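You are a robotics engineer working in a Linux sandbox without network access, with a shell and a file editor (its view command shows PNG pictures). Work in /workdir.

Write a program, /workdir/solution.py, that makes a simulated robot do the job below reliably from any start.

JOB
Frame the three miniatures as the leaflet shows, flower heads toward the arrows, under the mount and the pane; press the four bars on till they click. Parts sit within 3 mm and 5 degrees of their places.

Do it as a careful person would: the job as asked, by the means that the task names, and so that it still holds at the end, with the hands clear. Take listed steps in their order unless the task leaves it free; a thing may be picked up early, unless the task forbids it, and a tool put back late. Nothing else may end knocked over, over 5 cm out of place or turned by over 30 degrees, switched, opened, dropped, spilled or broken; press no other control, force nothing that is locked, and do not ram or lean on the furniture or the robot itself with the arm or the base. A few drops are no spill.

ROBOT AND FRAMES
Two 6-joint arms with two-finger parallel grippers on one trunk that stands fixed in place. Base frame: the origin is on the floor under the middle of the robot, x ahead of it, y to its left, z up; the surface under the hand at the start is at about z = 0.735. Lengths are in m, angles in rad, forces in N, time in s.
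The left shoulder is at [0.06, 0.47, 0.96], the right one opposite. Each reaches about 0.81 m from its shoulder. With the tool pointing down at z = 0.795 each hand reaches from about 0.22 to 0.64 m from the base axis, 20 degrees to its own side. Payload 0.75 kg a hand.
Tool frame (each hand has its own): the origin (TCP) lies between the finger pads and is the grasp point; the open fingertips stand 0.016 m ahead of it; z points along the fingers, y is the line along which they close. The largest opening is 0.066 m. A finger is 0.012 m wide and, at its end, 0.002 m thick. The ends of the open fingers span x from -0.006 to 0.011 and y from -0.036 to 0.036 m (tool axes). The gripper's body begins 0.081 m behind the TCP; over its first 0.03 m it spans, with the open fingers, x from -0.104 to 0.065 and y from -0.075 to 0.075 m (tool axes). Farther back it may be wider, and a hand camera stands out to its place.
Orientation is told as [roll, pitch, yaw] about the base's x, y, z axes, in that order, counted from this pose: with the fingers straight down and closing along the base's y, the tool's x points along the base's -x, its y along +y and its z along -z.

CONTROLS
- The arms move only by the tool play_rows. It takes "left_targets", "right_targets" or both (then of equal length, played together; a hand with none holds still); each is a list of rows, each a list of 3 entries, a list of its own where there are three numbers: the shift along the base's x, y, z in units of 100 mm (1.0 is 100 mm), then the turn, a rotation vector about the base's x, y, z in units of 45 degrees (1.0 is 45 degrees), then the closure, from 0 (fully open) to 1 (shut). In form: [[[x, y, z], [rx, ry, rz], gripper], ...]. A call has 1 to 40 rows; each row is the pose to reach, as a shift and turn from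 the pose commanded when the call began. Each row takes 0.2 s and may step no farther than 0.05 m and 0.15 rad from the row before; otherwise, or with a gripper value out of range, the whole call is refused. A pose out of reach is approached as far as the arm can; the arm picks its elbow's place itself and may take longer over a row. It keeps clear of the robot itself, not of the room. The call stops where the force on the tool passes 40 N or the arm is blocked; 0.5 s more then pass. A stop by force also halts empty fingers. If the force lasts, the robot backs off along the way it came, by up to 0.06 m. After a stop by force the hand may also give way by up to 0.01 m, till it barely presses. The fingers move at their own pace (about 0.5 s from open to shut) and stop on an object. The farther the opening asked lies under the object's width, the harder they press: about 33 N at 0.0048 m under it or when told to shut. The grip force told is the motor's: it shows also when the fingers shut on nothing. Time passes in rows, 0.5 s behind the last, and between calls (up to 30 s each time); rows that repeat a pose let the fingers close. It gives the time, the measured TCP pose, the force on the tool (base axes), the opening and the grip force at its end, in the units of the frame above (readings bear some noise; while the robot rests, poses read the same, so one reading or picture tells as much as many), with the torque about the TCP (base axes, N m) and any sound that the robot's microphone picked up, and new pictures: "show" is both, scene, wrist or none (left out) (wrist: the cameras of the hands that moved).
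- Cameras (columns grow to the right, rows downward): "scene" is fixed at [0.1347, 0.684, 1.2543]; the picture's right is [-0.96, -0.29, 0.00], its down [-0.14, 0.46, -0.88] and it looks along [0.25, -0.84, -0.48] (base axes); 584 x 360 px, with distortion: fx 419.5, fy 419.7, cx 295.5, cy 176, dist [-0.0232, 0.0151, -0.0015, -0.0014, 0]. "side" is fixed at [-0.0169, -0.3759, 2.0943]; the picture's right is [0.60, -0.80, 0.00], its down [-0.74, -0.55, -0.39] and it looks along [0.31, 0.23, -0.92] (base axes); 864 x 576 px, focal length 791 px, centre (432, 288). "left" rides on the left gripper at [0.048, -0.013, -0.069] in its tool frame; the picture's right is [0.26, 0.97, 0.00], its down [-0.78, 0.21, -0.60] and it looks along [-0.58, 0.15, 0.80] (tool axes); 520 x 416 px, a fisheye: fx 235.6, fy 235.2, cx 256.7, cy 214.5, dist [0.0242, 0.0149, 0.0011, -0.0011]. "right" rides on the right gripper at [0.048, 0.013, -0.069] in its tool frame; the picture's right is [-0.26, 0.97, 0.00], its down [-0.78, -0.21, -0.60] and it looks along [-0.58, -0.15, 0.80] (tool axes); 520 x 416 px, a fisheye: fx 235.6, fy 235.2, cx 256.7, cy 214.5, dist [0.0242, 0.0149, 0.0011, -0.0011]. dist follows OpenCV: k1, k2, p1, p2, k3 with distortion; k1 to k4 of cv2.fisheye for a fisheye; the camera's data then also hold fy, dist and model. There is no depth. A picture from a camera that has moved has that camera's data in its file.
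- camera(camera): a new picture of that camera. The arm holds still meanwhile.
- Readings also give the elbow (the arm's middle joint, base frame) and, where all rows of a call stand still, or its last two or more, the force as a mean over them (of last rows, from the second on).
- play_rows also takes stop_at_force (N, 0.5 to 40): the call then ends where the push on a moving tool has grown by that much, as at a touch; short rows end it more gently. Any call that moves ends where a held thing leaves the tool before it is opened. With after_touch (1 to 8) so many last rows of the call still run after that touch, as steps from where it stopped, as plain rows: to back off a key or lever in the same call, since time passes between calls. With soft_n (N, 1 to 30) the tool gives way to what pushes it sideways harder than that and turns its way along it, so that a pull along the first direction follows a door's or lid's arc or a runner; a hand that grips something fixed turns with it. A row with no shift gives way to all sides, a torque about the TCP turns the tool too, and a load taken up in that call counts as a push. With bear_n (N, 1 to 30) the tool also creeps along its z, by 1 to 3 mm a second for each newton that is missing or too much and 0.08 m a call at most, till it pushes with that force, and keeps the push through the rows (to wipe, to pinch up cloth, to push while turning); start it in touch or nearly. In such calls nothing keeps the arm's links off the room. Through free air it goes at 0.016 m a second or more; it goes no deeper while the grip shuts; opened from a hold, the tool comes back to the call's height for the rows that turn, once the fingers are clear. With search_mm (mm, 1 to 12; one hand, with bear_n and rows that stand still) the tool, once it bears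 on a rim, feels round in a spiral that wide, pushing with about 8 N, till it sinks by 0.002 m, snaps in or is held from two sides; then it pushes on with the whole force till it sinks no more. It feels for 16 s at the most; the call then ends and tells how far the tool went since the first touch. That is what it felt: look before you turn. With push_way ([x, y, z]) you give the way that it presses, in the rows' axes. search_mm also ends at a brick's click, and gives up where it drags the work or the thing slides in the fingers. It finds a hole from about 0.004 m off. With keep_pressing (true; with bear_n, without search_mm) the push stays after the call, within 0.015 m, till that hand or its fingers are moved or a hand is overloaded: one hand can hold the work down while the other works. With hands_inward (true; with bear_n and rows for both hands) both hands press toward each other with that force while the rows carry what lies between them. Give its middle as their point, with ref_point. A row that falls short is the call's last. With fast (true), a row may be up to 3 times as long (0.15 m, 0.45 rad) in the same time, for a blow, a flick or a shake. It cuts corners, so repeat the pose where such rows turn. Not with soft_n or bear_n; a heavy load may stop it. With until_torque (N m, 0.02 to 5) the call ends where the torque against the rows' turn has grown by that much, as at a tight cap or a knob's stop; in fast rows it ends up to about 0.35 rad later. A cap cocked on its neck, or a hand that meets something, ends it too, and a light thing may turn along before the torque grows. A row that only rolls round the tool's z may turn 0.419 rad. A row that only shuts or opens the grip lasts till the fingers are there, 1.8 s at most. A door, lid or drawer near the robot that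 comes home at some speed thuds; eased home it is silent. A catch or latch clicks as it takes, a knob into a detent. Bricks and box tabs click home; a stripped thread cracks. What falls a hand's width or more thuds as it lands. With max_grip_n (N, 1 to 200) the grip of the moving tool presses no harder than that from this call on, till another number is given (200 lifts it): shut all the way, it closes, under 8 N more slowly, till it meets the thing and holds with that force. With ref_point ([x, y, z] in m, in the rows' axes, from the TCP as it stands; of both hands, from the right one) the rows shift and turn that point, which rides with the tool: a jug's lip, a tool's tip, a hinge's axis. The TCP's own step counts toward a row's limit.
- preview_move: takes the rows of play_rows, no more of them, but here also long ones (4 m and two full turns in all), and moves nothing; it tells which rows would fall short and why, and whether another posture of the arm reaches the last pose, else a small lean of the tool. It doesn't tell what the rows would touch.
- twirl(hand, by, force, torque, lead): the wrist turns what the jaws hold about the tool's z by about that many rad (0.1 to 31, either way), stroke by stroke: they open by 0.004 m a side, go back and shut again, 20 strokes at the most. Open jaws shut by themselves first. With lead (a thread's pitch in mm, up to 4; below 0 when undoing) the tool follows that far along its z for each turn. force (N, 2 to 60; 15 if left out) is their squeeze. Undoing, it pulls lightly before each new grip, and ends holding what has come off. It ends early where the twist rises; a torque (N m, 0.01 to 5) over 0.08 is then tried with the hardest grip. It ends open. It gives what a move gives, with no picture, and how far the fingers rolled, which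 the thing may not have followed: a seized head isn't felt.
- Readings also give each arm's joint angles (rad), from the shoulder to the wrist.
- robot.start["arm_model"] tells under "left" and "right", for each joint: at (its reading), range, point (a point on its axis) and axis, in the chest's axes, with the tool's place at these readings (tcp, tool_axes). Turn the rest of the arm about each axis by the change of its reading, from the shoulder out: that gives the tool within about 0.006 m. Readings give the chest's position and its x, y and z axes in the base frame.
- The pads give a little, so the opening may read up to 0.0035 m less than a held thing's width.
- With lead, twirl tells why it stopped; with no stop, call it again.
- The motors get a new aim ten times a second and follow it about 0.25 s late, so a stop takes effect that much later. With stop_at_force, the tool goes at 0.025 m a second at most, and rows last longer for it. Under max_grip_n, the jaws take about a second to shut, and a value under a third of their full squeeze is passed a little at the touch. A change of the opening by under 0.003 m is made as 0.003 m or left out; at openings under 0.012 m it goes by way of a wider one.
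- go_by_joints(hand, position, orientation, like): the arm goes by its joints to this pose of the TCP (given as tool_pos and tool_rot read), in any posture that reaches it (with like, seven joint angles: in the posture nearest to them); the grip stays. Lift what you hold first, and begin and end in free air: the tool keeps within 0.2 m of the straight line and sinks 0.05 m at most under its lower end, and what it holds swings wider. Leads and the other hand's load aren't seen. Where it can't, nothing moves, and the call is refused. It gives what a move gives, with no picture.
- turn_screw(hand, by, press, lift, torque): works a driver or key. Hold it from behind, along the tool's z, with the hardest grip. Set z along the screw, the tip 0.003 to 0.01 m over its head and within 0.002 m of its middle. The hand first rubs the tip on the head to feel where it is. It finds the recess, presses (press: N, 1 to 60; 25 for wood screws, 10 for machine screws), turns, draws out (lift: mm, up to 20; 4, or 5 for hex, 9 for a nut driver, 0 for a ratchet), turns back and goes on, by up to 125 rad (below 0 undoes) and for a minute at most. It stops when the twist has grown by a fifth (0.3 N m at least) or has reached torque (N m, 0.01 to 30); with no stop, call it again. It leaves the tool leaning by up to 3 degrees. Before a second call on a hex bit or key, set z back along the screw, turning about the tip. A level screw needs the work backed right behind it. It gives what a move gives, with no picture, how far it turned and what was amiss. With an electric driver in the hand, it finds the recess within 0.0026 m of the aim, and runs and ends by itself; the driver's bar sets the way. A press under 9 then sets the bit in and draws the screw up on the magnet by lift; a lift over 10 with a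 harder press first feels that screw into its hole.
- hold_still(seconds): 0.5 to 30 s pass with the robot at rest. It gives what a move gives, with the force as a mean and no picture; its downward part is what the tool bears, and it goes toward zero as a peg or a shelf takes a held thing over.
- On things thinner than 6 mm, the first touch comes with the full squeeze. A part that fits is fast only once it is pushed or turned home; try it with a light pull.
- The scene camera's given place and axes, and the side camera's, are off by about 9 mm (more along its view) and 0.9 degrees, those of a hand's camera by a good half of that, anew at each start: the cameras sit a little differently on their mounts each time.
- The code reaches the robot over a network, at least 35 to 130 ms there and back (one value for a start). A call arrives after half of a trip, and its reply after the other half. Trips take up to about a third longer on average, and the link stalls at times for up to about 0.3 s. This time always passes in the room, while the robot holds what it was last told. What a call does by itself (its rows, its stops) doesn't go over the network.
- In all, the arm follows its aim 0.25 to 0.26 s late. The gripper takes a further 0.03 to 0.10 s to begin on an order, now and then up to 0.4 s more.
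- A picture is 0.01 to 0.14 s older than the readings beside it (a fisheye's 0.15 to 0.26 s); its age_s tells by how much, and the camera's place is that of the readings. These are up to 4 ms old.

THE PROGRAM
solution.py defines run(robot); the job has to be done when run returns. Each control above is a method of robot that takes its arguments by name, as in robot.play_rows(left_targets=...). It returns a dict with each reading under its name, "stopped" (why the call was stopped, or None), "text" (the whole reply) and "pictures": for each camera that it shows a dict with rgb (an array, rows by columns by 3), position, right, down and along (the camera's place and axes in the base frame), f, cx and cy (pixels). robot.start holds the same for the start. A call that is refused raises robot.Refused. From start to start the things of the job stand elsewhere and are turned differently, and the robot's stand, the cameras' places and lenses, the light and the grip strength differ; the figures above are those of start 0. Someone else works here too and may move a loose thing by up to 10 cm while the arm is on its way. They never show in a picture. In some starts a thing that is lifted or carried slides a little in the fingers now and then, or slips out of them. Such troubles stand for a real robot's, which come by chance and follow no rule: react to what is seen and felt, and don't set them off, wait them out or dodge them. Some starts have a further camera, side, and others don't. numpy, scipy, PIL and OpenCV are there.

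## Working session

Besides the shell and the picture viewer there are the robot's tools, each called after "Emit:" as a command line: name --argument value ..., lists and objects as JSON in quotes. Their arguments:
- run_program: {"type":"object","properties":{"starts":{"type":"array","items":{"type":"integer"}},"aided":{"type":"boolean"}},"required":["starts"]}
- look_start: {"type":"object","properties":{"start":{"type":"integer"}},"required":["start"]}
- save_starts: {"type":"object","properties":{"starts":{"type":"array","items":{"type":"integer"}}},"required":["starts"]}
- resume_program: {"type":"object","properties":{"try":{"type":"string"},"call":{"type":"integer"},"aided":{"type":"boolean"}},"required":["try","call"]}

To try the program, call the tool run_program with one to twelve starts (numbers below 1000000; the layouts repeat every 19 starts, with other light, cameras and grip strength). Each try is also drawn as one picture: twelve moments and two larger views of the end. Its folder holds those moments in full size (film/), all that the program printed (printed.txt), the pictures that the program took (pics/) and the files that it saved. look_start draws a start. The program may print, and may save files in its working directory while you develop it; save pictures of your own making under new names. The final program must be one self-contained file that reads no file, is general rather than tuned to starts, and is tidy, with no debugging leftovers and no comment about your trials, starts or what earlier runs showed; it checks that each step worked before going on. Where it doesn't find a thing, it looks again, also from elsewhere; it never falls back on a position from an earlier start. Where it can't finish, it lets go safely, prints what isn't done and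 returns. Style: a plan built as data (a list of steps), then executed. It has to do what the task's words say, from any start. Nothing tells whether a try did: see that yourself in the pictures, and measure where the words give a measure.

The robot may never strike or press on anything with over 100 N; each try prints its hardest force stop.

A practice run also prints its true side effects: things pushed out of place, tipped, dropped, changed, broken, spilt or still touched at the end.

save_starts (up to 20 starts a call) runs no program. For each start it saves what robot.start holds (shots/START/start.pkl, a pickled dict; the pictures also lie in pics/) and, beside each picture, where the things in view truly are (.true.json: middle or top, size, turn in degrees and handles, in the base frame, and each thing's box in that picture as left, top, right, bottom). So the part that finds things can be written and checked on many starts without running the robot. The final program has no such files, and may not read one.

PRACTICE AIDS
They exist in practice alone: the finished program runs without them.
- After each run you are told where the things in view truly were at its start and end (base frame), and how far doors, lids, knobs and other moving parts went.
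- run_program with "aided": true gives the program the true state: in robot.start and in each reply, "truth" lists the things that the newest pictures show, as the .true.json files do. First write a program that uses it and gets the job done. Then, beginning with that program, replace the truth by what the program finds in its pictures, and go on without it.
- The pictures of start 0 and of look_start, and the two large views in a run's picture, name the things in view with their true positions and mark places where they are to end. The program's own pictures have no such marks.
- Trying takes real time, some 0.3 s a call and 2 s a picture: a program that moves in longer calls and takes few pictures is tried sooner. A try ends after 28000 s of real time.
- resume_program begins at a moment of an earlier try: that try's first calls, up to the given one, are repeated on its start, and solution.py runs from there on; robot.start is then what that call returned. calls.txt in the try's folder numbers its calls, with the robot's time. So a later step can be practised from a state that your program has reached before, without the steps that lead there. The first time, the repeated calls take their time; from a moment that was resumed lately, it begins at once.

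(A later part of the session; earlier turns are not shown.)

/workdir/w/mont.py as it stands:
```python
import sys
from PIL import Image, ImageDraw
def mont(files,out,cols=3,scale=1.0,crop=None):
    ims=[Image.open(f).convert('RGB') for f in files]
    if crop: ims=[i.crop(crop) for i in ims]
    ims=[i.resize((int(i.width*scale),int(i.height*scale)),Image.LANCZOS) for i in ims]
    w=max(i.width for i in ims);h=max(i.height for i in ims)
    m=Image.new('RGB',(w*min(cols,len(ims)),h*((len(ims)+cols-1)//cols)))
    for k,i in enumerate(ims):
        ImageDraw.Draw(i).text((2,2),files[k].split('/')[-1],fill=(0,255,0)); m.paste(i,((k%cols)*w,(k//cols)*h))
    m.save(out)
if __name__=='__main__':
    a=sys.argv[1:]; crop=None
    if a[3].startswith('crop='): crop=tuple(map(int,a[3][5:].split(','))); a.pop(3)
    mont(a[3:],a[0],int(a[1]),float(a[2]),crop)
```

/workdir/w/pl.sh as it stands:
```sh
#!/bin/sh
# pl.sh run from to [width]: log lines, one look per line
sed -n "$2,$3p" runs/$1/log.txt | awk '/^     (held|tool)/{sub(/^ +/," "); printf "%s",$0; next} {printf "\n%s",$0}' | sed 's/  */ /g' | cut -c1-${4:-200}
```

View /workdir/w/a.png

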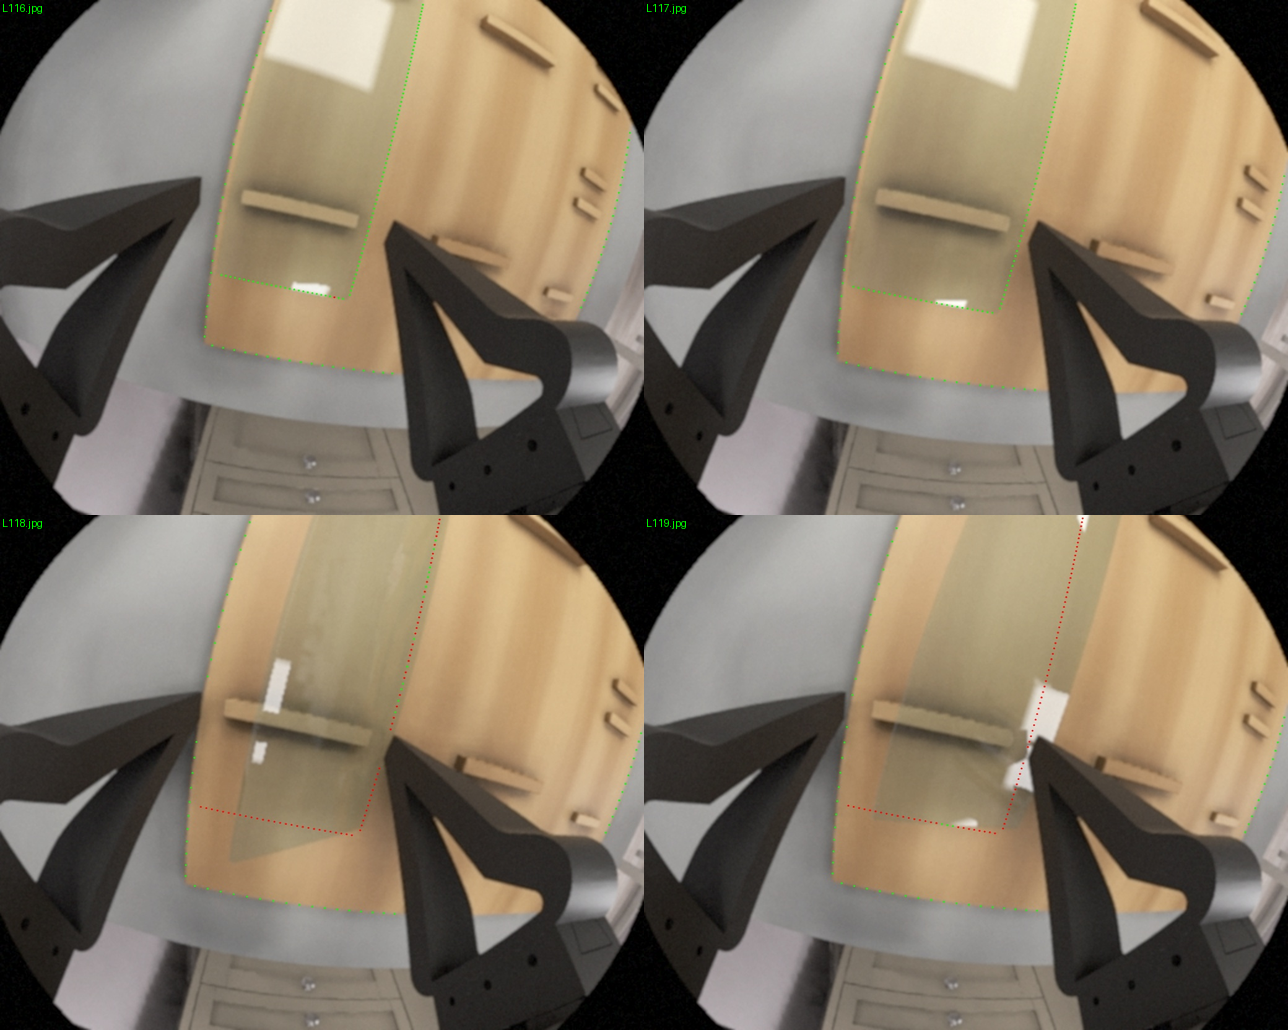

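View /workdir/w/b.png

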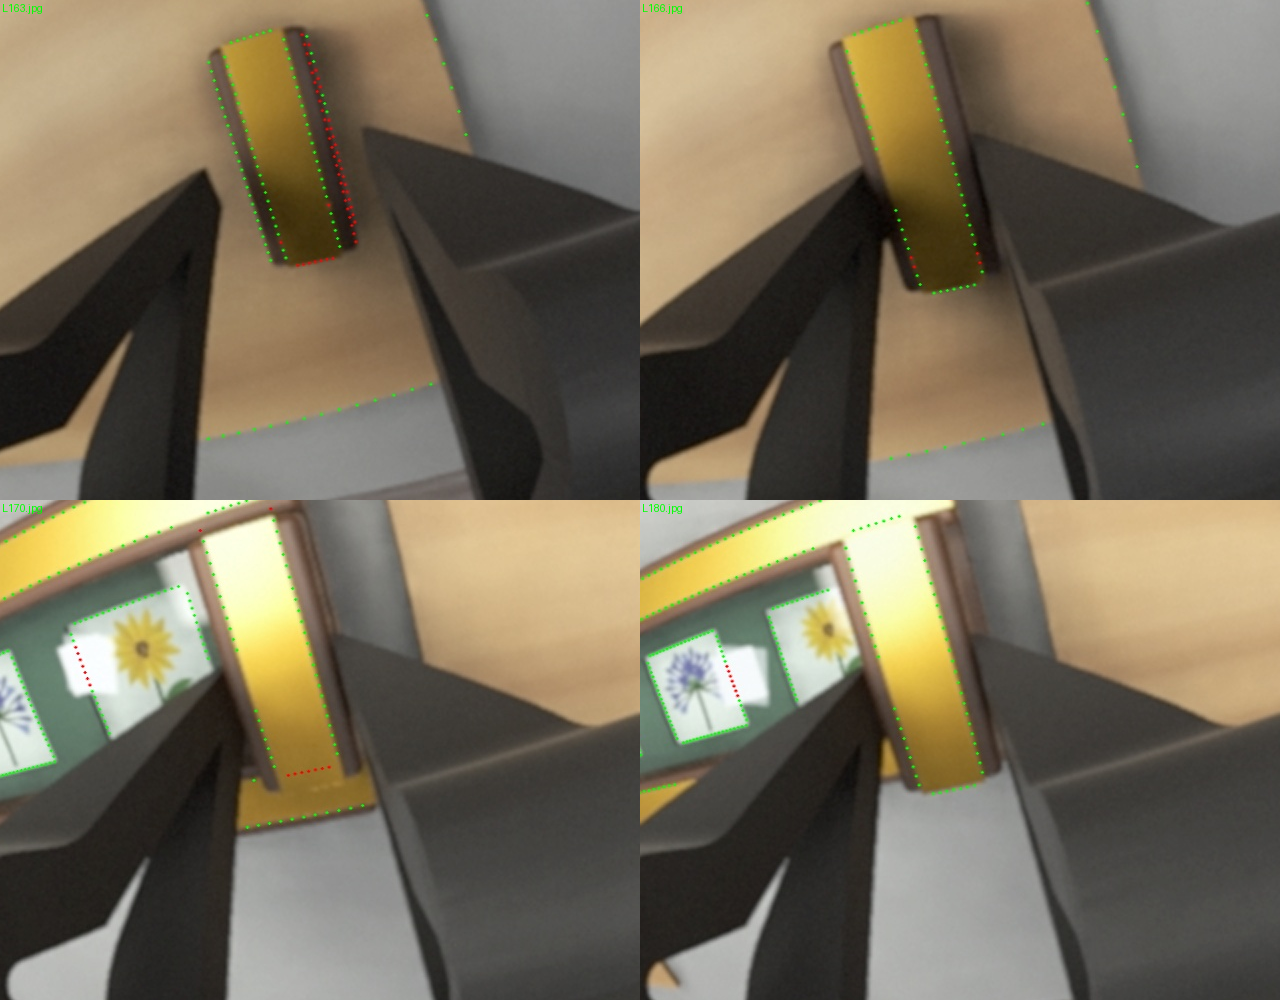

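```bash
cd /workdir; cat src/b_shapes.py
```

```text
# ---------------------------------------------------------------- shapes of the things

BRIGHT = unit([1, 1, 1])
DARK = -BRIGHT
WOODEN = unit([1, 0.2, -1])
GREENER = unit([-1, 0.95, 0])
TINTED = unit([-1, 0.7, 0.3])
GOLDEN = unit([1, 0.8, -0.6])
GILT_END = unit([0.25, 0.5, -1])
UNSEEN = np.zeros(3)
PANE_TINT = np.array([-0.18, -0.1, -0.08], np.float32)
FLOWER_HUES = {"pink": unit([0.4, -0.45, 0.05]), "purple": unit([-0.1, -0.2, 0.3]), "yellow": unit([0.6, 0.3, -0.9])}


class Shape:
    """Edge samples and solid boxes of a rigid thing. Built in mm, kept in m.

    Each sample lies on the rim of a face. It has the colour step onto that face for the case that
    the rim is an outline, and for the case that the wall below the rim is in sight. `firm` is the
    size of a clear step, in the logarithm of the colours, and the steps are kept divided by it.
    """

    def __init__(self, firm=0.3, glassy=False, plain=False):
        self.samples, self.boxes = [], []
        self.firm, self.glassy, self.plain = firm, glassy, plain

    def edge(self, start, end, outward, outline, crease=None, drop=0.0, step=3.0, face=Z_AXIS):
        start, end = np.array(start, float), np.array(end, float)
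        length = norm(end - start)
        trim = min(1.5, length / 4)
        count = max(1, round((length - 2 * trim) / step))
        crease = outline if crease is None else crease
        along = (end - start) / length
        for at in trim + (np.arange(count) + 0.5) * (length - 2 * trim) / count:
            self.samples.append(np.r_[(start + at * along) * MM, along, outward, face, outline / self.firm,
                                      crease / self.firm, drop * MM, length / count * MM])

    def rim(self, u0, u1, v0, v1, z, outline, crease=None, drop=0.0, step=3.0, hole=False, sides="uUvV"):
        """The chosen sides of a level rectangle, or of a rectangular hole."""
        lines = {"u": ((u0, v0), (u0, v1), -X_AXIS), "U": ((u1, v0), (u1, v1), X_AXIS),
                 "v": ((u0, v0), (u1, v0), -Y_AXIS), "V": ((u0, v1), (u1, v1), Y_AXIS)}
        for side in sides:
            start, end, outward = lines[side]
            self.edge((*start, z), (*end, z), -outward if hole else outward, outline, crease, drop, step)

    def box(self, u0, u1, v0, v1, z0, z1):
        self.boxes.append(np.array([[u0, v0, z0], [u1, v1, z1]]) * MM)

    def done(self):
        self.samples = np.array(self.samples).reshape(-1, 20)
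        self.points, self.along, self.outward, self.face, self.outline, self.crease = (
            self.samples[:, k:k + 3] for k in range(0, 18, 3))
        self.drop, self.spacing = self.samples[:, 18], self.samples[:, 19]
        self.boxes = np.array(self.boxes).reshape(-1, 2, 3)
        self.size = np.abs(self.points).max(0, initial=0)
        self.corners = self.size * np.array(list(itertools.product((-1, 1), (-1, 1), (0,))))
        extents = np.vstack([self.points, *self.boxes])
        self.hull = np.array(list(itertools.product(*zip(extents.min(0), extents.max(0)))))
        return self

    def topped(self, other, at):
        """This shape with another one lying squarely on it: less the edges that are then covered."""
        upper = other.samples.copy()
        upper[:, :12] = (upper[:, :12].reshape(-1, 3) @ at[:3, :3].T).reshape(-1, 12)
        upper[:, :3] += at[:3, 3]
        boxes = np.sort(carry(at, other.boxes), 1)
        beyond = np.maximum(boxes[:, 0] - self.points[:, None], self.points[:, None] - boxes[:, 1])[..., :2]
        covered = (beyond < MM).all(2).any(1) & (self.points[:, 2] < boxes[:, 1, 2].max())
        shape = Shape()
        shape.samples, shape.boxes = np.vstack([self.samples[~covered], upper]), np.vstack([self.boxes, boxes])
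        return shape.done()

    def likeness(self, rise, contrast):
        """How well colour steps agree with those of edges: about 1 where they do."""
        if self.glassy:
            off = rise - PANE_TINT
            return 1.4 * np.exp(-(off * off) @ np.full(3, 1 / 0.13 ** 2, np.float32)) * contrast.any(-1)
        contrast = contrast.astype(np.float32)
        return np.tanh(rise @ contrast if contrast.ndim == 1 else (rise * contrast).sum(1))

    def distance(self, points):
        """How far each point lies outside the boxes."""
        beyond = np.maximum(self.boxes[:, 0] - points[:, None], points[:, None] - self.boxes[:, 1])
        return (norm(np.maximum(beyond, 0), axis=2) + np.minimum(beyond.max(2), 0)).min(1, initial=1.0)

    def hides(self, eye, points, grow):
        """Which points lie behind the boxes (grown by a margin), seen from the eye."""
        way = points - eye
        way = np.where(np.abs(way) < 1e-9, 1e-9, way)[:, None]
        low, high = (self.boxes[:, 0] - grow - eye) / way, (self.boxes[:, 1] + grow - eye) / way
        enter, leave = np.minimum(low, high).max(2), np.maximum(low, high).min(2)
        return ((enter < leave) & (enter < 1) & (leave > 0)).any(1)


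def frame_shape(length=112.35, width=47.15, wall=25.0, floor=13.8, spacer=19.4, rebate_u=96.0, rebate_v=31.0,
                pitch=60.0, notch=13.2, pocket=21.9, label=19.9, label_z=14.0, arrow=12.35, base=1.7, tip=16.05):
    """The frame: u runs to the right, v toward the arrows' tips, z up from the table."""
    shape = Shape(firm=0.8)
    shape.box(-length, length, -width, width, 0, floor)
    middles = (-pitch, 0, pitch)
    cuts = [-length] + [middle + side * notch for middle in middles for side in (-1, 1)] + [length]
    for side, outer, inner in ((-1, "v", "V"), (1, "V", "v")):
        v0, v1 = sorted((side * rebate_v, side * width))
        for u0, u1 in zip(cuts[::2], cuts[1::2]):
            shape.box(u0, u1, v0, v1, floor, wall)
            shape.rim(u0, u1, v0, v1, wall, DARK, BRIGHT, wall, sides=outer)
            shape.rim(max(u0, -rebate_u), min(u1, rebate_u), v0, v1, wall, DARK, BRIGHT, wall - spacer, sides=inner)
            shape.rim(u0, u1, v0, v1, wall, UNSEEN, BRIGHT, wall - floor,
                      sides="u" * (u0 > -length) + "U" * (u1 < length))
        v0, v1 = sorted((side * pocket, side * rebate_v))
        for middle in middles:
            shape.rim(middle - notch, middle + notch, -width, width, floor, DARK, BRIGHT, floor, sides=outer)
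            for way, free in ((-1, "U"), (1, "u")):
                u0, u1 = sorted((middle + way * notch, middle + way * pocket))
                shape.box(u0, u1, v0, v1, floor, spacer)
                shape.rim(u0, u1, v0, v1, spacer, BRIGHT, BRIGHT, spacer - floor, sides=free)
                shape.rim(u0, u1, v0, v1, spacer, UNSEEN, BRIGHT, spacer - floor, sides=inner)
    for side, outer, inner in ((-1, "u", "U"), (1, "U", "u")):
        u0, u1 = sorted((side * rebate_u, side * length))
        shape.box(u0, u1, -rebate_v, rebate_v, floor, wall)
        shape.rim(u0, u1, -width, width, wall, DARK, BRIGHT, wall, sides=outer)
        shape.rim(u0, u1, -rebate_v, rebate_v, wall, DARK, BRIGHT, wall - spacer, sides=inner)
    cuts = [-rebate_u] + [middle + side * pocket for middle in middles for side in (-1, 1)] + [rebate_u]
    for u0, u1 in zip(cuts[::2], cuts[1::2]):
        shape.box(u0, u1, -rebate_v, rebate_v, floor, spacer)
        shape.rim(u0, u1, -pocket, pocket, spacer, UNSEEN, BRIGHT, spacer - floor,
                  sides="u" * (u0 > -rebate_u) + "U" * (u1 < rebate_u))
    for middle in middles:
        shape.rim(middle - label, middle + label, -label, label, label_z, BRIGHT)
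        corners = np.array([(middle - arrow, base, label_z), (middle + arrow, base, label_z), (middle, tip, label_z)])
        for start, end in zip(corners, np.roll(corners, -1, 0)):
            shape.edge(start, end, unit(np.cross(end - start, Z_AXIS)), DARK, step=2)
    for u, v in itertools.product((-1, 1), repeat=2):
        for pin_u, pin_v in ((85 * u, 37 * v), (102 * u, 15 * v)):
            shape.box(pin_u - 3, pin_u + 3, pin_v - 3, pin_v + 3, wall, wall + 6)
    return shape.done()


def table_shape():
    shape = Shape(plain=True)
    shape.box(0, 1000, -1000, 1000, -20, 0)
    return shape.done()


def trunk_shape():
    """The robot's own platform and the columns of its arms, in the base frame."""
    shape = Shape(plain=True)
    shape.box(0, 176, -800, 800, 0, 817)
    for side in (-470, 470):
        shape.box(0, 167, side - 112, side + 112, 0, 1100)
    return shape.done()


def board_shape(u=140.0, v=125.0, top=6.0, stands=False):
    """A board, bare or with the stands for the miniatures (toward -v) and the rails for the sheets."""
    shape = Shape(firm=0.25, plain=True)
    shape.box(-u, u, -v, v, 0, top)
    shape.rim(-u, u, -v, v, top, WOODEN, WOODEN, top, step=6)
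    if stands:
        for middle in (-80, 0, 80):
            shape.box(middle - 12, middle + 12, -98, -72, top, 11)
        for rail_u, rail_v in itertools.product((-60, 60), (0, 90)):
            shape.box(rail_u - 3, rail_u + 3, rail_v - 25, rail_v + 25, top, 14)
    return shape.done()


MINIATURE_STANDS = [flat(u * MM, -85 * MM, 11 * MM, yaw) for u in (-80, 0, 80) for yaw in np.arange(8) * 45 * DEG]
SHEET_STANDS = [flat(u * MM, v * MM, z * MM, yaw) for v, z, shift in ((-85, 11, 40), (0, 14, 25), (90, 14, 25))
                for u in (-shift, 0, shift) for yaw in (0, np.pi)]
DRAWN_WINDOWS = np.array([(u, 66.5, 0) for u in (125.5, 151.5, 177.5)]) * MM


def leaflet_shape(u=210.0, v=305.0):
    """The leaflet's sheet with its drawing from above: u runs to the right and v up from the middle of its foot."""
    shape = Shape()
    shape.box(-u, u, 0, v, -60, 0)
    shape.rim(-u, u, 2, v / 2, 0, BRIGHT, step=6, sides="uUv")
    shape.rim(105.6, 197, 46.8, 86.2, 0, DARK)
    return shape.done()


def miniature_shape(inlaid=False, half=21.0, top=6.0):
    """A miniature on its own, or in its pocket, where it is too loose to tell the frame's place."""
    shape = Shape()
    shape.box(-half, half, -half, half, 0, top)
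    if not inlaid:
        shape.rim(-half, half, -half, half, top, BRIGHT, BRIGHT, step=1.5)
    return shape.done()


def mount_shape(inlaid=False, u=95.0, v=30.0, top=2.0, window=19.0, pitch=60.0):
    """The mount before any ground, or inlaid, when its windows show the white miniatures."""
    shape = Shape(firm=0.4 if inlaid else 0.2)
    if not inlaid:
        shape.rim(-u, u, -v, v, top, GREENER, BRIGHT, top)
    for middle in (-pitch, 0, pitch):
        for rim in ((top, DARK, UNSEEN), (0, UNSEEN, DARK)) if inlaid else ((top, GREENER, BRIGHT, top),):
            shape.rim(middle - window, middle + window, -window, window, *rim, hole=True, step=2)
    cuts = [-u] + [middle + side * window for middle in (-pitch, 0, pitch) for side in (-1, 1)]
    for u0, u1 in zip(cuts[::2], cuts[1::2] + [u]):
        shape.box(u0, u1, -window, window, 0, top)
    shape.box(-u, u, -v, -window, 0, top)
    shape.box(-u, u, window, v, 0, top)
    return shape.done()


def pane_shape(u=95.0, v=30.0, top=2.0):
    shape = Shape(glassy=True)
    shape.box(-u, u, -v, v, 0, top)
    shape.rim(-u, u, -v, v, top, TINTED, UNSEEN, step=2)
    shape.rim(-u, u, -v, v, 0, UNSEEN, TINTED, step=2)
    return shape.done()


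def bar_shape(u, inlaid=False, v=10.2, body=12.6, top=13.2, gold=6.4):
    """A bar before a light ground, or before the frame, where only its gilt strip stands out."""
    shape, step = Shape(firm=0.55), 3 if u > 50 else 2
    shape.box(-u, u, -v, v, 0, body)
    shape.rim(-u, u, -gold, gold, top, GOLDEN, sides="vV", step=step)
    shape.rim(-u, u, -gold, gold, top, GILT_END, sides="uU", step=1.5)
    if not inlaid:
        shape.rim(-u, u, -v, v, 0, UNSEEN, DARK, sides="vV", step=step)
        shape.rim(-u, u, -v, v, 0, UNSEEN, DARK, sides="uU", step=1.5)
        shape.rim(-u, u, -v, v, body, DARK, BRIGHT, body, sides="vV", step=step)
    return shape.done()


FINGERTIPS = np.array([3.8, 0.0, 16.0]) * MM
FINGER_SOLIDS = [np.array(corners) * MM for corners in (
    [(8.9, 0.2, 16), (-1.3, 0, 16), (18.4, 25.7, -36), (18.4, 5.2, -36), (-37.6, 10, -84), (-37.6, 28, -84)],
    [(x, y, z) for x, z in ((26.7, -45.2), (21.3, -39.9), (14, -39.9), (26.7, -52.7), (-37.6, -84)) for y in (8.2, 28)],
    [(x, y, z) for x, z in ((18, -49), (26, -81), (-37, -81)) for y in (12, 28)])]
PALM_SOLID = np.array(list(itertools.product((-60, 40), (-75, 75), (-78.3, -120)))) * MM


def fingers_shape(opening):
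    """The outlines of both fingers as the hand's camera sees them, in the tool's frame."""
    shape = Shape()
    facing = unit([0.5, 0, -0.8])
    for side in (-1, 1):
        near, far, back, belly = (np.array([x, side * (opening / MM / 2 + y), z]) for x, y, z in (
            (8.9, 0.2, 16), (-1.3, 0, 16), (14.9, 16.3, -16.8), (-19.8, 5.1, -35)))
        shape.edge(near, back, unit([0.3, side, 0.4]), DARK, step=1.7, face=facing)
        shape.edge(far, belly, unit([-0.3, -side, 0]), DARK, step=1.7, face=facing)
        shape.edge(near, far, -side * Y_AXIS, DARK, step=1.5, face=facing)
    return shape.done()


def gripper_points(opening):
    """Points on the fingers, then points on the camera, the gripper's body and the wrist (tool's frame)."""
    fingers = [(x, side * (opening / MM / 2 + y), 16 - up)
               for up in (0, 3, 6, 9, 12, 16, 22, 30, 40, 52) for side in (-1, 1)
               for x in np.linspace(-1.3 - 0.36 * up, 8.9 + 0.18 * up, 3) for y in (0.1 * up, 2 + 0.46 * up)]
    body = [*itertools.product((30, 68), (-33, 0, 33), (-55, -81)),
            *itertools.product((-104, -50, 0, 65), (-75, -25, 25, 75), (-81,)),
            *itertools.product((-104, 65), (-75, 75), (-130,)), *itertools.product((-50, 50), (-50, 50), (-230,))]
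    return np.array(fingers) * MM, np.array(body) * MM
```

```bash
cd /workdir; cat src/c_track.py; cat w/lk.py; sed -n '398,404p' runs/017_start87/calls.txt | cut -c1-300
```

```text
# ---------------------------------------------------------------- fitting shapes to a hand camera's picture

@dataclass
class Fit:
    """A shape's pose in the camera, what the picture tells about it, and how much of it was found.

    `share` is the part of the edges in sight that was found, `crosswise` that of those across its length.
    """
    pose: np.ndarray
    information: np.ndarray
    found: int
    share: float
    crosswise: float
    error: float

    @property
    def merit(self):
        return self.found * self.share * (1.5 - self.error)

    def offset(self, other):
        """About how many pixels the edges of the shape at another pose lie from the fitted ones."""
        step = six_of(inv(other) @ self.pose)
        return np.sqrt(step @ self.information @ step / max(self.found, 1))


def camera_pose(picture):
    return pose(picture["position"], squared_up(np.array([picture["right"], picture["down"], picture["along"]]).T))


class Lens:
    """A hand's fisheye camera: its projection and its place in the tool's frame."""

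    def __init__(self, picture, tool):
        self.focal = np.array([picture["f"], picture.get("fy", picture["f"])])
        self.centre = np.array([picture["cx"], picture["cy"]])
        self.bend = np.r_[np.asarray(picture["dist"])[3::-1], 1.0]
        self.nominal = self.mount = inv(tool) @ camera_pose(picture)
        height, width = picture["rgb"].shape[:2]
        grid = np.stack(np.meshgrid(np.arange(width), np.arange(height)), -1)
        radius = norm(grid - self.centre, axis=2)
        lit = cv2.blur(picture["rgb"].max(2), (5, 5)) > 20
        self.circle = radius < np.percentile(radius[lit], 99.9) - 5
        self.circle[:2] = self.circle[-2:] = self.circle[:, :2] = self.circle[:, -2:] = False
        self.all_rays = self.rays(grid).astype(np.float32)
        self.masks = {}

    def project(self, points):
        off_axis = np.hypot(points[..., 0], points[..., 1])
        angle = np.arctan2(off_axis, points[..., 2])
        scale = angle * np.polyval(self.bend, angle ** 2) / np.maximum(off_axis, 1e-12)
        return points[..., :2] * scale[..., None] * self.focal + self.centre

    def rays(self, pixels):
        bent = (np.asarray(pixels, float) - self.centre) / self.focal
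        angle = length = norm(bent, axis=-1, keepdims=True)
        for _ in range(6):
            angle = length / np.polyval(self.bend, angle ** 2)
        return np.concatenate([unit(bent) * np.sin(angle), np.cos(angle)], -1)

    def calibrate(self, rgb, opening):
        """Finds where the camera truly sits from the fingers' outlines. Tells whether they were found."""
        tool = inv(self.nominal)
        fit = View(self, rgb).fit(fingers_shape(opening), tool, spread([4, 4, 9], 0.4, self.nominal), least=6)
        if fit.share > 0.7:
            self.mount, self.masks = inv(fit.pose), {}
        return fit.share > 0.7

    def covered(self, corners, margin):
        """The pixels behind the convex hull of some points, given in the camera's frame."""
        planes = ConvexHull(np.vstack([np.zeros(3), unit(corners)])).equations
        planes = planes[np.abs(planes[:, 3]) < 1e-9, :3].astype(np.float32)
        inside = np.full(self.circle.shape, len(planes) > 0)
        for plane in planes:
            inside &= self.all_rays @ plane < margin / self.focal[0]
        return inside

    def beside_fingers(self, opening):
        key = round(opening / (0.4 * MM))
        if key not in self.masks:
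            solids = [(solid + Y_AXIS * key * 0.2 * MM) * [1, side, 1] for solid in FINGER_SOLIDS for side in (-1, 1)]
            hidden = [self.covered(carry(inv(self.mount), solid), 3) for solid in solids + [PALM_SOLID]]
            self.masks[key] = self.circle & ~np.any(hidden, 0)
        return self.masks[key]


class View:
    """One picture of a hand camera. With an opening given, the fingers are masked."""

    def __init__(self, lens, rgb, opening=None):
        self.lens, self.project = lens, lens.project
        self.rgb = rgb.astype(np.float32)
        self.clear = lens.circle if opening is None else lens.beside_fingers(opening)
        self.logs = np.log(cv2.GaussianBlur(self.rgb, (0, 0), 0.8) + 10)
        self.slopes = None

    def shows(self, pixels):
        height, width = self.clear.shape
        at = np.rint(pixels).astype(int)
        return self.clear[at[..., 1].clip(0, height - 1), at[..., 0].clip(0, width - 1)]

    def colours(self, pixels):
        pixels = pixels.astype(np.float32)
        return cv2.remap(self.rgb, pixels, None, cv2.INTER_CUBIC, borderMode=cv2.BORDER_REPLICATE)

    def logs_at(self, pixels):
        return cv2.remap(self.logs, pixels.astype(np.float32), None, cv2.INTER_LINEAR, borderMode=cv2.BORDER_REPLICATE)

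    def rates(self, at, points):
        """Pixels of the points of a thing at the pose `at`, and their rates with its small motions."""
        seen = carry(at, points)
        pixels = self.project(seen)
        by_shift = np.stack([self.project(seen + 1e-5 * axis) - pixels for axis in at[:3, :3].T], -1) / 1e-5
        return pixels, np.concatenate([by_shift, np.cross(points[:, None], by_shift)], -1)

    def edges(self, shape, at, hiders):
        """The samples in sight: indices, pixels, normals onto their faces, colour steps and weights.

        The faint edges of glass count only where the ground behind them is plain.
        """
        eye = inv(at)[:3, 3]
        to_eye = eye - shape.points
        walled = (to_eye * shape.outward).sum(1) > 0
        contrast = np.where(walled[:, None], shape.crease, shape.outline)
        pixels, rates = self.rates(at, shape.points)
        tangent, outward, down = ((rates[..., :3] @ way[..., None])[..., 0]
                                  for way in (shape.along, shape.outward, -shape.face))
        normal = unit(tangent[:, ::-1] * [1, -1])
        normal *= -np.sign((normal * outward).sum(1, keepdims=True))
        wall = np.abs((down * normal).sum(1)) * shape.drop
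        keep = contrast.any(1) & self.shows(pixels) & ((unit(to_eye) * shape.face).sum(1) > 0.1)
        keep &= ~(walled & (wall > 0.4) & (wall < 2.0))
        index = np.flatnonzero(keep)
        index = index[~shape.hides(eye, shape.points[index] + 0.1 * MM * unit(to_eye[index]), -0.02 * MM)]
        for other, other_at in hiders:
            into = inv(other_at) @ at
            spots, margin = shape.points[index], 0.8 * MM
            if shape.glassy:
                spots, margin = spots + 5 * (spots - eye), 3 * MM
            hidden = partial(other.hides, carry(into, eye), carry(into, spots))
            index = index[~hidden(margin) | (other.plain and hidden(-2.5 * MM))]
        weight = np.minimum(1, norm(tangent[index], axis=1) * shape.spacing[index] / 4)
        return index, pixels[index], normal[index], contrast[index], weight

    def steps(self, pixels, normal, contrast, reach, least):
        """Offsets and strengths of the three best colour steps across each sample."""
        across = np.arange(-reach - 2, reach + 2.01, 0.5)
        line = pixels[:, None] + normal[:, None] * across[:, None]
        beside = 1.2 * (normal[:, ::-1] * [1, -1])[:, None]
        colour = sum(self.colours(line + side * beside) for side in (-1, 0, 1)) / 3
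        colour = colour ** 2 / (2 * colour.mean(1, keepdims=True) + 10)
        rise = 2 * gaussian_filter1d((colour * unit(contrast)[:, None]).sum(2), 1.2, axis=1, order=1, mode="nearest")
        before, here, after = rise[:, 3:-5], rise[:, 4:-4], rise[:, 5:-3]
        peak = (here > before) & (here >= after) & (here > least) & self.shows(line[:, 4:-4])
        offset = across[4:-4] + 0.25 * (before - after) / np.minimum(before - 2 * here + after, -1e-6)
        best = np.argsort(-(here * peak), 1)[:, :3]
        return np.take_along_axis(offset, best, 1), np.take_along_axis(here * peak, best, 1)

    def refine(self, shape, at, expected, doubt, hiders=(), reaches=(5, 3, 2), least=3.0):
        """Moves the shape onto the edges near it, weighed against where it was expected."""
        prior = inv(doubt)
        for reach in reaches:
            index, pixels, normal, contrast, weight = self.edges(shape, at, hiders)
            if len(index) < 8:
                return Fit(at, np.zeros((6, 6)), 0, 0.0, 0.0, 9.0)
            offsets, strength = self.steps(pixels, normal, contrast, reach, least)
            trust = np.minimum(strength / (4 * least), 1) * np.sqrt(strength / (strength[:, :1] + 1e-6))
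            for scale in reach * np.array([0.6, 0.4, 0.3, 0.25]):
                now, rates = self.rates(at, shape.points[index])
                rows = (normal[:, None] @ rates)[:, 0]
                misses = offsets - ((now - pixels) * normal).sum(1, keepdims=True)
                votes = trust / (1 + (misses / scale) ** 2) ** 2
                miss = np.take_along_axis(misses, votes.argmax(1)[:, None], 1)[:, 0]
                pull = rows.T * (weight * votes.max(1)) / (0.6 + scale / 2) ** 2
                information = pull @ rows
                step = np.linalg.solve(information + prior, pull @ miss - prior @ six_of(inv(expected) @ at))
                at = at @ motion(step)
        good = (np.abs(miss) < 1) & (votes.max(1) > 0.02)
        error = float(np.sqrt(np.mean(miss[good] ** 2))) if good.any() else 9.0
        found, across = weight[good].sum(), weight * (np.abs(shape.along[index, 0]) < 0.5)
        return Fit(at, information, int(found), found / weight.sum(), (across[good].sum() + 3) / (across.sum() + 3), error)

    def guesses(self, shape, at, doubt, hiders, least, count=5):
        """The poses within the doubt that match the picture's coarse edges best."""
        index, pixels, normal, contrast, _ = self.edges(shape, at, hiders)
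        if len(index) < 8:
            return []
        some = np.unique(np.linspace(0, len(index) - 1, 160).astype(int))
        pixels, normal, contrast = pixels[some], normal[some], contrast[some]
        rates = self.rates(at, shape.points[index[some]])[1]
        root = np.linalg.cholesky(doubt)
        _, sizes, ways = np.linalg.svd((rates @ root).reshape(-1, 6), full_matrices=False)
        sizes /= np.sqrt(len(some))
        if sizes[0] < 1.5:
            return []
        if self.slopes is None:
            soft = cv2.GaussianBlur(self.rgb, (0, 0), 1.5)
            self.slopes = np.concatenate(np.gradient(soft, axis=(1, 0)), 2) * self.clear[..., None]
        trials = int(np.clip(3 * np.prod(np.maximum(1, 1.5 * sizes)), 200, 12000))
        draws = 1.25 * np.random.default_rng(0).standard_normal((trials, 6)) * (sizes > 1.2)
        moves = draws @ ways @ root.T
        spots = np.rint(pixels + np.einsum("nij,mj->mni", rates, moves)).astype(int)
        height, width = self.clear.shape
        wanted = (normal[:, :, None] * unit(contrast)[:, None]).reshape(-1, 6).astype(np.float32)
        slopes = self.slopes[spots[..., 1].clip(0, height - 1), spots[..., 0].clip(0, width - 1)]
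        score = np.tanh(np.einsum("mnk,nk->mn", slopes, wanted) / (2.5 * least)).mean(1) - 0.004 * (draws ** 2).sum(1)
        chosen = []
        for k in np.argsort(-score)[:60]:
            if all(norm((draws[k] - draws[j]) * sizes) > 4 for j in chosen):
                chosen.append(k)
        return [at @ motion(moves[k]) for k in chosen[:count]]

    def fit(self, shape, expected, doubt, hiders=(), least=3.0, start=None):
        """The best fit of a shape that is expected at a pose in the camera, with a covariance."""
        if start is None:
            starts = [expected] + self.guesses(shape, expected, doubt, hiders, least)
            fits = [self.refine(shape, at, expected, doubt, hiders, least=least) for at in starts]
            start = max(fits, key=lambda fit: fit.merit).pose
        return self.refine(shape, start, expected, doubt, hiders, (2, 2), least)

    def likenesses(self, shape, at, hiders):
        """The samples in sight, and how well the picture agrees with each."""
        index, pixels, normal, contrast, _ = self.edges(shape, at, hiders)
        if not len(index):
            return index, np.zeros(0)
        inner, outer = self.logs_at(np.stack([pixels + 2.5 * normal, pixels - 2.5 * normal]))
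        return index, shape.likeness(inner - outer, contrast)

    def sides(self, shape, at, hiders):
        """How well the picture agrees with the edges that face -u, +u, -v and +v, and with all of them."""
        index, likeness = self.likenesses(shape, at, hiders)
        groups = [likeness[shape.outward[index] @ way > 0.9] for way in (-X_AXIS, X_AXIS, -Y_AXIS, Y_AXIS)]
        return np.array([np.median(group) if len(group) > 3 else 0.0 for group in groups + [likeness]])

    def ends(self, shape, at, axis):
        """Just short of both ends of a shape, and just past them: 1 if its edges show, -1 if not, 0 if out of sight."""
        verdicts = []
        for shift, way in itertools.product((0, 22 * MM), (-axis, axis)):
            index, likeness = self.likenesses(shape, at @ pose(shift * way), ())
            last = (shape.points[index] @ way + 18 * MM > shape.size @ axis) & (np.abs(shape.along[index] @ way) > 0.5)
            verdicts.append(0 if last.sum() < 3 else 1 if np.median(likeness[last]) > 0.45 else -1)
        return verdicts[:2], verdicts[2:]

    def ink(self, at, half):
        """Points on a white square, and the hues printed there."""
        side = np.linspace(-half, half, 21)
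        points = np.stack(np.meshgrid(side, side, [0.0]), -1)[:, :, 0]
        logs = self.logs_at(self.project(carry(at, points))).reshape(-1, 3)
        ink = logs - logs[logs.sum(1) >= np.percentile(logs.sum(1), 70)].mean(0)
        return points.reshape(-1, 3), ink - ink.mean(1, keepdims=True)

    def scan(self, shape, camera, rest, yaws, low, high, count=6):
        """The poses that match best, of a shape that lies in some place and turn on a part of the table."""
        step = np.clip(shape.size[:2].max() / 10, 2.5 * MM, 4 * MM)
        cells = np.ceil((high - low) / step / 8).astype(int)
        coarse, fine = (np.stack(np.meshgrid(*(start + (np.arange(n * split) + 0.5) * step * 8 / split
                                               for start, n in zip(low, cells)), [0.0]), -1)[:, :, 0]
                        for split in (1, 8))
        logs = np.where(self.clear[..., None], self.logs, np.nan)
        into, to_eye = inv(camera), (camera[:3, 3] - fine).astype(np.float32)

        def chart(point):
            pixels = cv2.resize(self.project(carry(into, coarse + point)).astype(np.float32), tuple(cells * 8))
            return cv2.remap(logs, pixels, None, cv2.INTER_NEAREST, borderMode=cv2.BORDER_REPLICATE)

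        some = np.unique(np.linspace(0, len(shape.points) - 1, 40).astype(int))
        scores = np.zeros((len(yaws), *fine.shape[:2]), np.float32)
        for score, yaw in zip(scores, yaws):
            at = flat(0, 0, 0, yaw) @ rest
            for k, point, outward in zip(some, carry(at, shape.points[some]), shape.outward[some] @ at[:3, :3].T):
                rise = chart(point - 0.8 * step * outward) - chart(point + 0.8 * step * outward)
                likeness = shape.likeness(rise, shape.outline[k])
                if (shape.crease[k] != shape.outline[k]).any():
                    walled = to_eye @ outward.astype(np.float32) > point @ outward
                    likeness = np.where(walled, shape.likeness(rise, shape.crease[k]), likeness)
                score += cv2.patchNaNs(likeness.astype(np.float32), 0)
        best, poses = scores.max(0), []
        for _ in range(count):
            cell = np.unravel_index(best.argmax(), best.shape)
            poses.append(flat(*fine[cell], yaws[scores[:, cell[0], cell[1]].argmax()]) @ rest)
            best[norm(fine - fine[cell], axis=2) < 5 * step] = -np.inf
        return poses
from dev import *
_L={}
def lens_for(start,side):
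    if (start,side) not in _L:
        st=pickle.load(open(f'/workdir/shots/{start}/start.pkl','rb'))
        _L[start,side]=Lens(st['pictures'][side],toolpose(st,side))
    return _L[start,side]
def look(run,n):
    d=pickle.load(open(f'/workdir/runs/{run}/L{n:03d}.pkl','rb'))
    if 'lens' in d:
        lens=Lens(dict(d['lens'],rgb=cv2.imdecode(d['rgb'],1)),np.eye(4))
    else: lens=lens_for(int(run.split('start')[1]),d['side'])
    if not np.allclose(lens.mount,d['mount']): lens.mount,lens.masks=d['mount'],{}
    d['view']=View(lens,cv2.imdecode(d['rgb'],1),d['opening']); return d
def allthings(kit): return {t.name:t for t in [kit.table,kit.trunk,kit.frame,kit.leaflet,*kit.boards,*kit.parts]}
def hiders(d,T,name): return [(T[n].shape,inv(d['camera'])@p) for n,(p,h) in d['things'].items() if n!=name and not(T[n].shape.glassy or T[n].shape.plain)]
398 486.9 s play_rows
399 487.0 s camera
400 488.1 s play_rows
401 489.1 s play_rows
402 490.1 s play_rows
403 491.1 s play_rows
404 492.3 s play_rows
```

```bash
cd /workdir; grep -nE 'left the tool|slipped out|slid in' runs/01[2-7]*/log.txt | grep -v 'short bar slid' | cut -c1-150; echo; for r in 017_start82 017_start94 017_start78; do n=$(grep -nE 'left the tool|miniature slid' runs/$r/log.txt | head -1 | cut -d: -f1); w/pl.sh $r $((n-5)) $((n+8)); echo; done; python3 w/mont.py w/a.png 2 0.62 runs/017_start80/L018.jpg runs/017_start80/L019.jpg runs/017_start80/L020.jpg runs/017_start80/L021.jpg
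```

```text
runs/013_start41/log.txt:45:lay the pink miniature in: the pink miniature slid in the jaws
runs/013_start41/log.txt:111:   >> c127 stopped in row 5 (right hand): the held thing left the tool; the commanded pose is now the measured one
runs/013_start41/log.txt:112:lay the purple miniature in: the purple miniature slipped out of the right hand
runs/013_start41/log.txt:402:   >> c512 stopped in row 8 (right hand): the held thing left the tool; the commanded pose is now the measured one
runs/013_start41/log.txt:403:find the frame: the pane slipped out of the right hand
runs/013_start45/log.txt:681:lay the second long bar in: the second long bar slid in the jaws
runs/013_start45/log.txt:685:lay the second long bar in: the second long bar slid in the jaws
runs/013_start45/log.txt:689:lay the second long bar in: the second long bar slid in the jaws
runs/015_start73/log.txt:119:lay the pink miniature in: the pink miniature slid in the jaws
runs/015_start73/log.txt:192:lay the pink miniature in: the pink miniature slid in the jaws
runs/015_start73/log.txt:280:lay the pink miniature in: the pink miniature slid in the jaws
runs/015_start73/log.txt:352:lay the pink miniature in: the pink miniature slid in the jaws
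runs/015_start73/log.txt:407:lay the pink miniature in: the pink miniature slid in the jaws
runs/015_start73/log.txt:444:lay the pink miniature in: the pink miniature slid in the jaws
runs/015_start73/log.txt:478:lay the pink miniature in: the pink miniature slid in the jaws
runs/015_start73/log.txt:516:lay the pink miniature in: the pink miniature slid in the jaws
runs/015_start73/log.txt:521:lay the pink miniature in: the pink miniature slid in the jaws
runs/017_start78/log.txt:134:lay the yellow miniature in: the yellow miniature slid in the jaws
runs/017_start80/log.txt:42:   >> c51 stopped in row 8 (left hand): the held thing left the tool; the commanded pose is now the measured one
runs/017_start80/log.txt:43:lay the pink miniature in: the pink miniature slipped out of the left hand
runs/017_start82/log.txt:250:   >> c375 stopped in row 6 (left hand): the held thing left the tool; the commanded pose is now the measured one
runs/017_start82/log.txt:251:lay the mount in: the mount slipped out of the left hand
runs/017_start84/log.txt:190:   >> c267 stopped in row 29 (left hand): the held thing left the tool; the commanded pose is now the measured one
runs/017_start94/log.txt:43:   >> c61 stopped in row 6 (left hand): the held thing left the tool; the commanded pose is now the measured one
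runs/017_start94/log.txt:44:lay the pink miniature in: the pink miniature slipped out of the left hand
runs/017_start94/log.txt:66:lay the pink miniature in: the pink miniature slid in the jaws


 L111 t=476 c372 n0 mount=:161/0.96 held [-0.1 0.1 0.7] [ 0.2 -0.1 0.1] w 58.8
 L112 t=478 c374 n0 mount=:160/0.94 held [-0.1 0.1 0.7] [ 0.2 -0.1 0.1] w 58.8
== lay mount left grip [-66. -0.1 10.2] lean 35 roll -0 on frame from [510.7 212. 772.2] to [499.2 -75.1 755.1]
 >> c375 stopped in row 6 (left hand): the held thing left the tool; the commanded pose is now the measured one
lay the mount in: the mount slipped out of the left hand
 TRUTH green window mount [514. 215. 747.] -86.0 9
 L113 t=487 c380 n0 frame:192/0.98(1.8mm,0.3d)
 found mount [516.3 212.6 747.5] -87 tilt 9
== pick mount left grip [-66.3 0. 10.8] lean 35 roll 0 on frame from [516.3 212.6 747.5] to [499.3 -75.1 755.1]
 L114 t=495 c384 n0 mount:209/0.84(1.2mm,0.3d) tool [ 0.2 0.1 71.7] [ 0. -0. -0.3] w 66.0
 L115 t=497 c386 n0 mount:184/0.83


 L18 t=161 c58 n0 pink:76/1.00 held [-0.1 -0.1 -0.8] [-0.3 -0.6 -0.2] w 40.8
 L19 t=163 c60 n0 pink=:73/0.95 held [-0.1 -0.1 -0.8] [-0.3 -0.6 -0.2] w 40.8
== lay pink miniature left grip [-6.7 0.1 18. ] lean 9 roll 0 on frame from [328.7 226.1 777.7] to [477.2 88.8 749. ]
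 >> c61 stopped in row 6 (left hand): the held thing left the tool; the commanded pose is now the measured one
lay the pink miniature in: the pink miniature slipped out of the left hand
 TRUTH pink cosmos miniature [366. 195. 747.] -90.0 7
 L20 t=173 c68 n0 frame:181/0.93(2.0mm,0.3d)
 found pink miniature [361. 198.2 740. ] -90 tilt 3
== pick pink miniature left grip [-6.5 0. 17.2] lean 10 roll 0 on frame from [361. 198.2 740. ] to [477.2 88.9 749. ]
 L21 t=180 c72 n0 frame:53/1.00(1.3mm,0.2d) pink:59/1.00(4.3mm,2.6d) tool [ 2.2 0.1 74.7] [ 1.1 -2.4 0.1] w 54.0
 L22 t=182 c74 n0 pink:83/1.00(0.4mm,1.3d)


== lay yellow miniature right grip [ 6.3 0. 15. ] lean 30 roll 0 on frame from [307.7 157.5 768.5] to [ 424.3 -182. 749.2]
 L59 t=282 c184 n0 yello=:76/1.00 frame:178/0.98 held [-0. 0. 0.] [ 0. -0. 0.] part [-0.5 0.4 46.5] [ 0.2 -0.1 0.2] F [3.1 1.9 3.7] w 40.7
 L60 t=283 c186 n0 yello:78/1.00(3.2mm,0.7d) frame:182/1.00 held [ 1.8 0. -2.6] [ 0.2 -0.7 0. ] part [ 0.5 0.6 16.7] [0.3 0.5 0. ] F [3.7 2.4 4.7] w 40.7
lay the yellow miniature in: the yellow miniature slid in the jaws
== lay yellow miniature right grip [ 6.1 0. 18.2] lean 29 roll 0 on frame from [ 424.9 -182.5 765.9] to [ 424.2 -182. 749.2]
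 L61 t=286 c188 n0 yello=:78/1.00 frame:183/0.99 held [0. 0. 0.] [-0. -0. 0.] part [ 0.8 1.1 45.5] [-0.1 0.1 -0.2] F [3.4 1. 3.9] w 40.7
 L62 t=288 c190 n0 yello=:78/1.00 frame:180/1.00 held [0. 0. 0.] [-0. -0. 0.] part [ 0.3 0.5 19.6] [-0. 0.1 -0.4] F [3.6 0.9 3.8] w 40.7
 L63 t=291 c193 n2 yello=:78/1.00 frame:177/0.99 held [0. 0. 0.] [-0. -0. 0.] part [0.1 0.1 8.5] [ 0. 0.3 -0. ] F [-1.3 0.3 -3.3] w 40.7
 L64 t=292 c195 n1 yello=:78/1.00 frame:172/0.99
```

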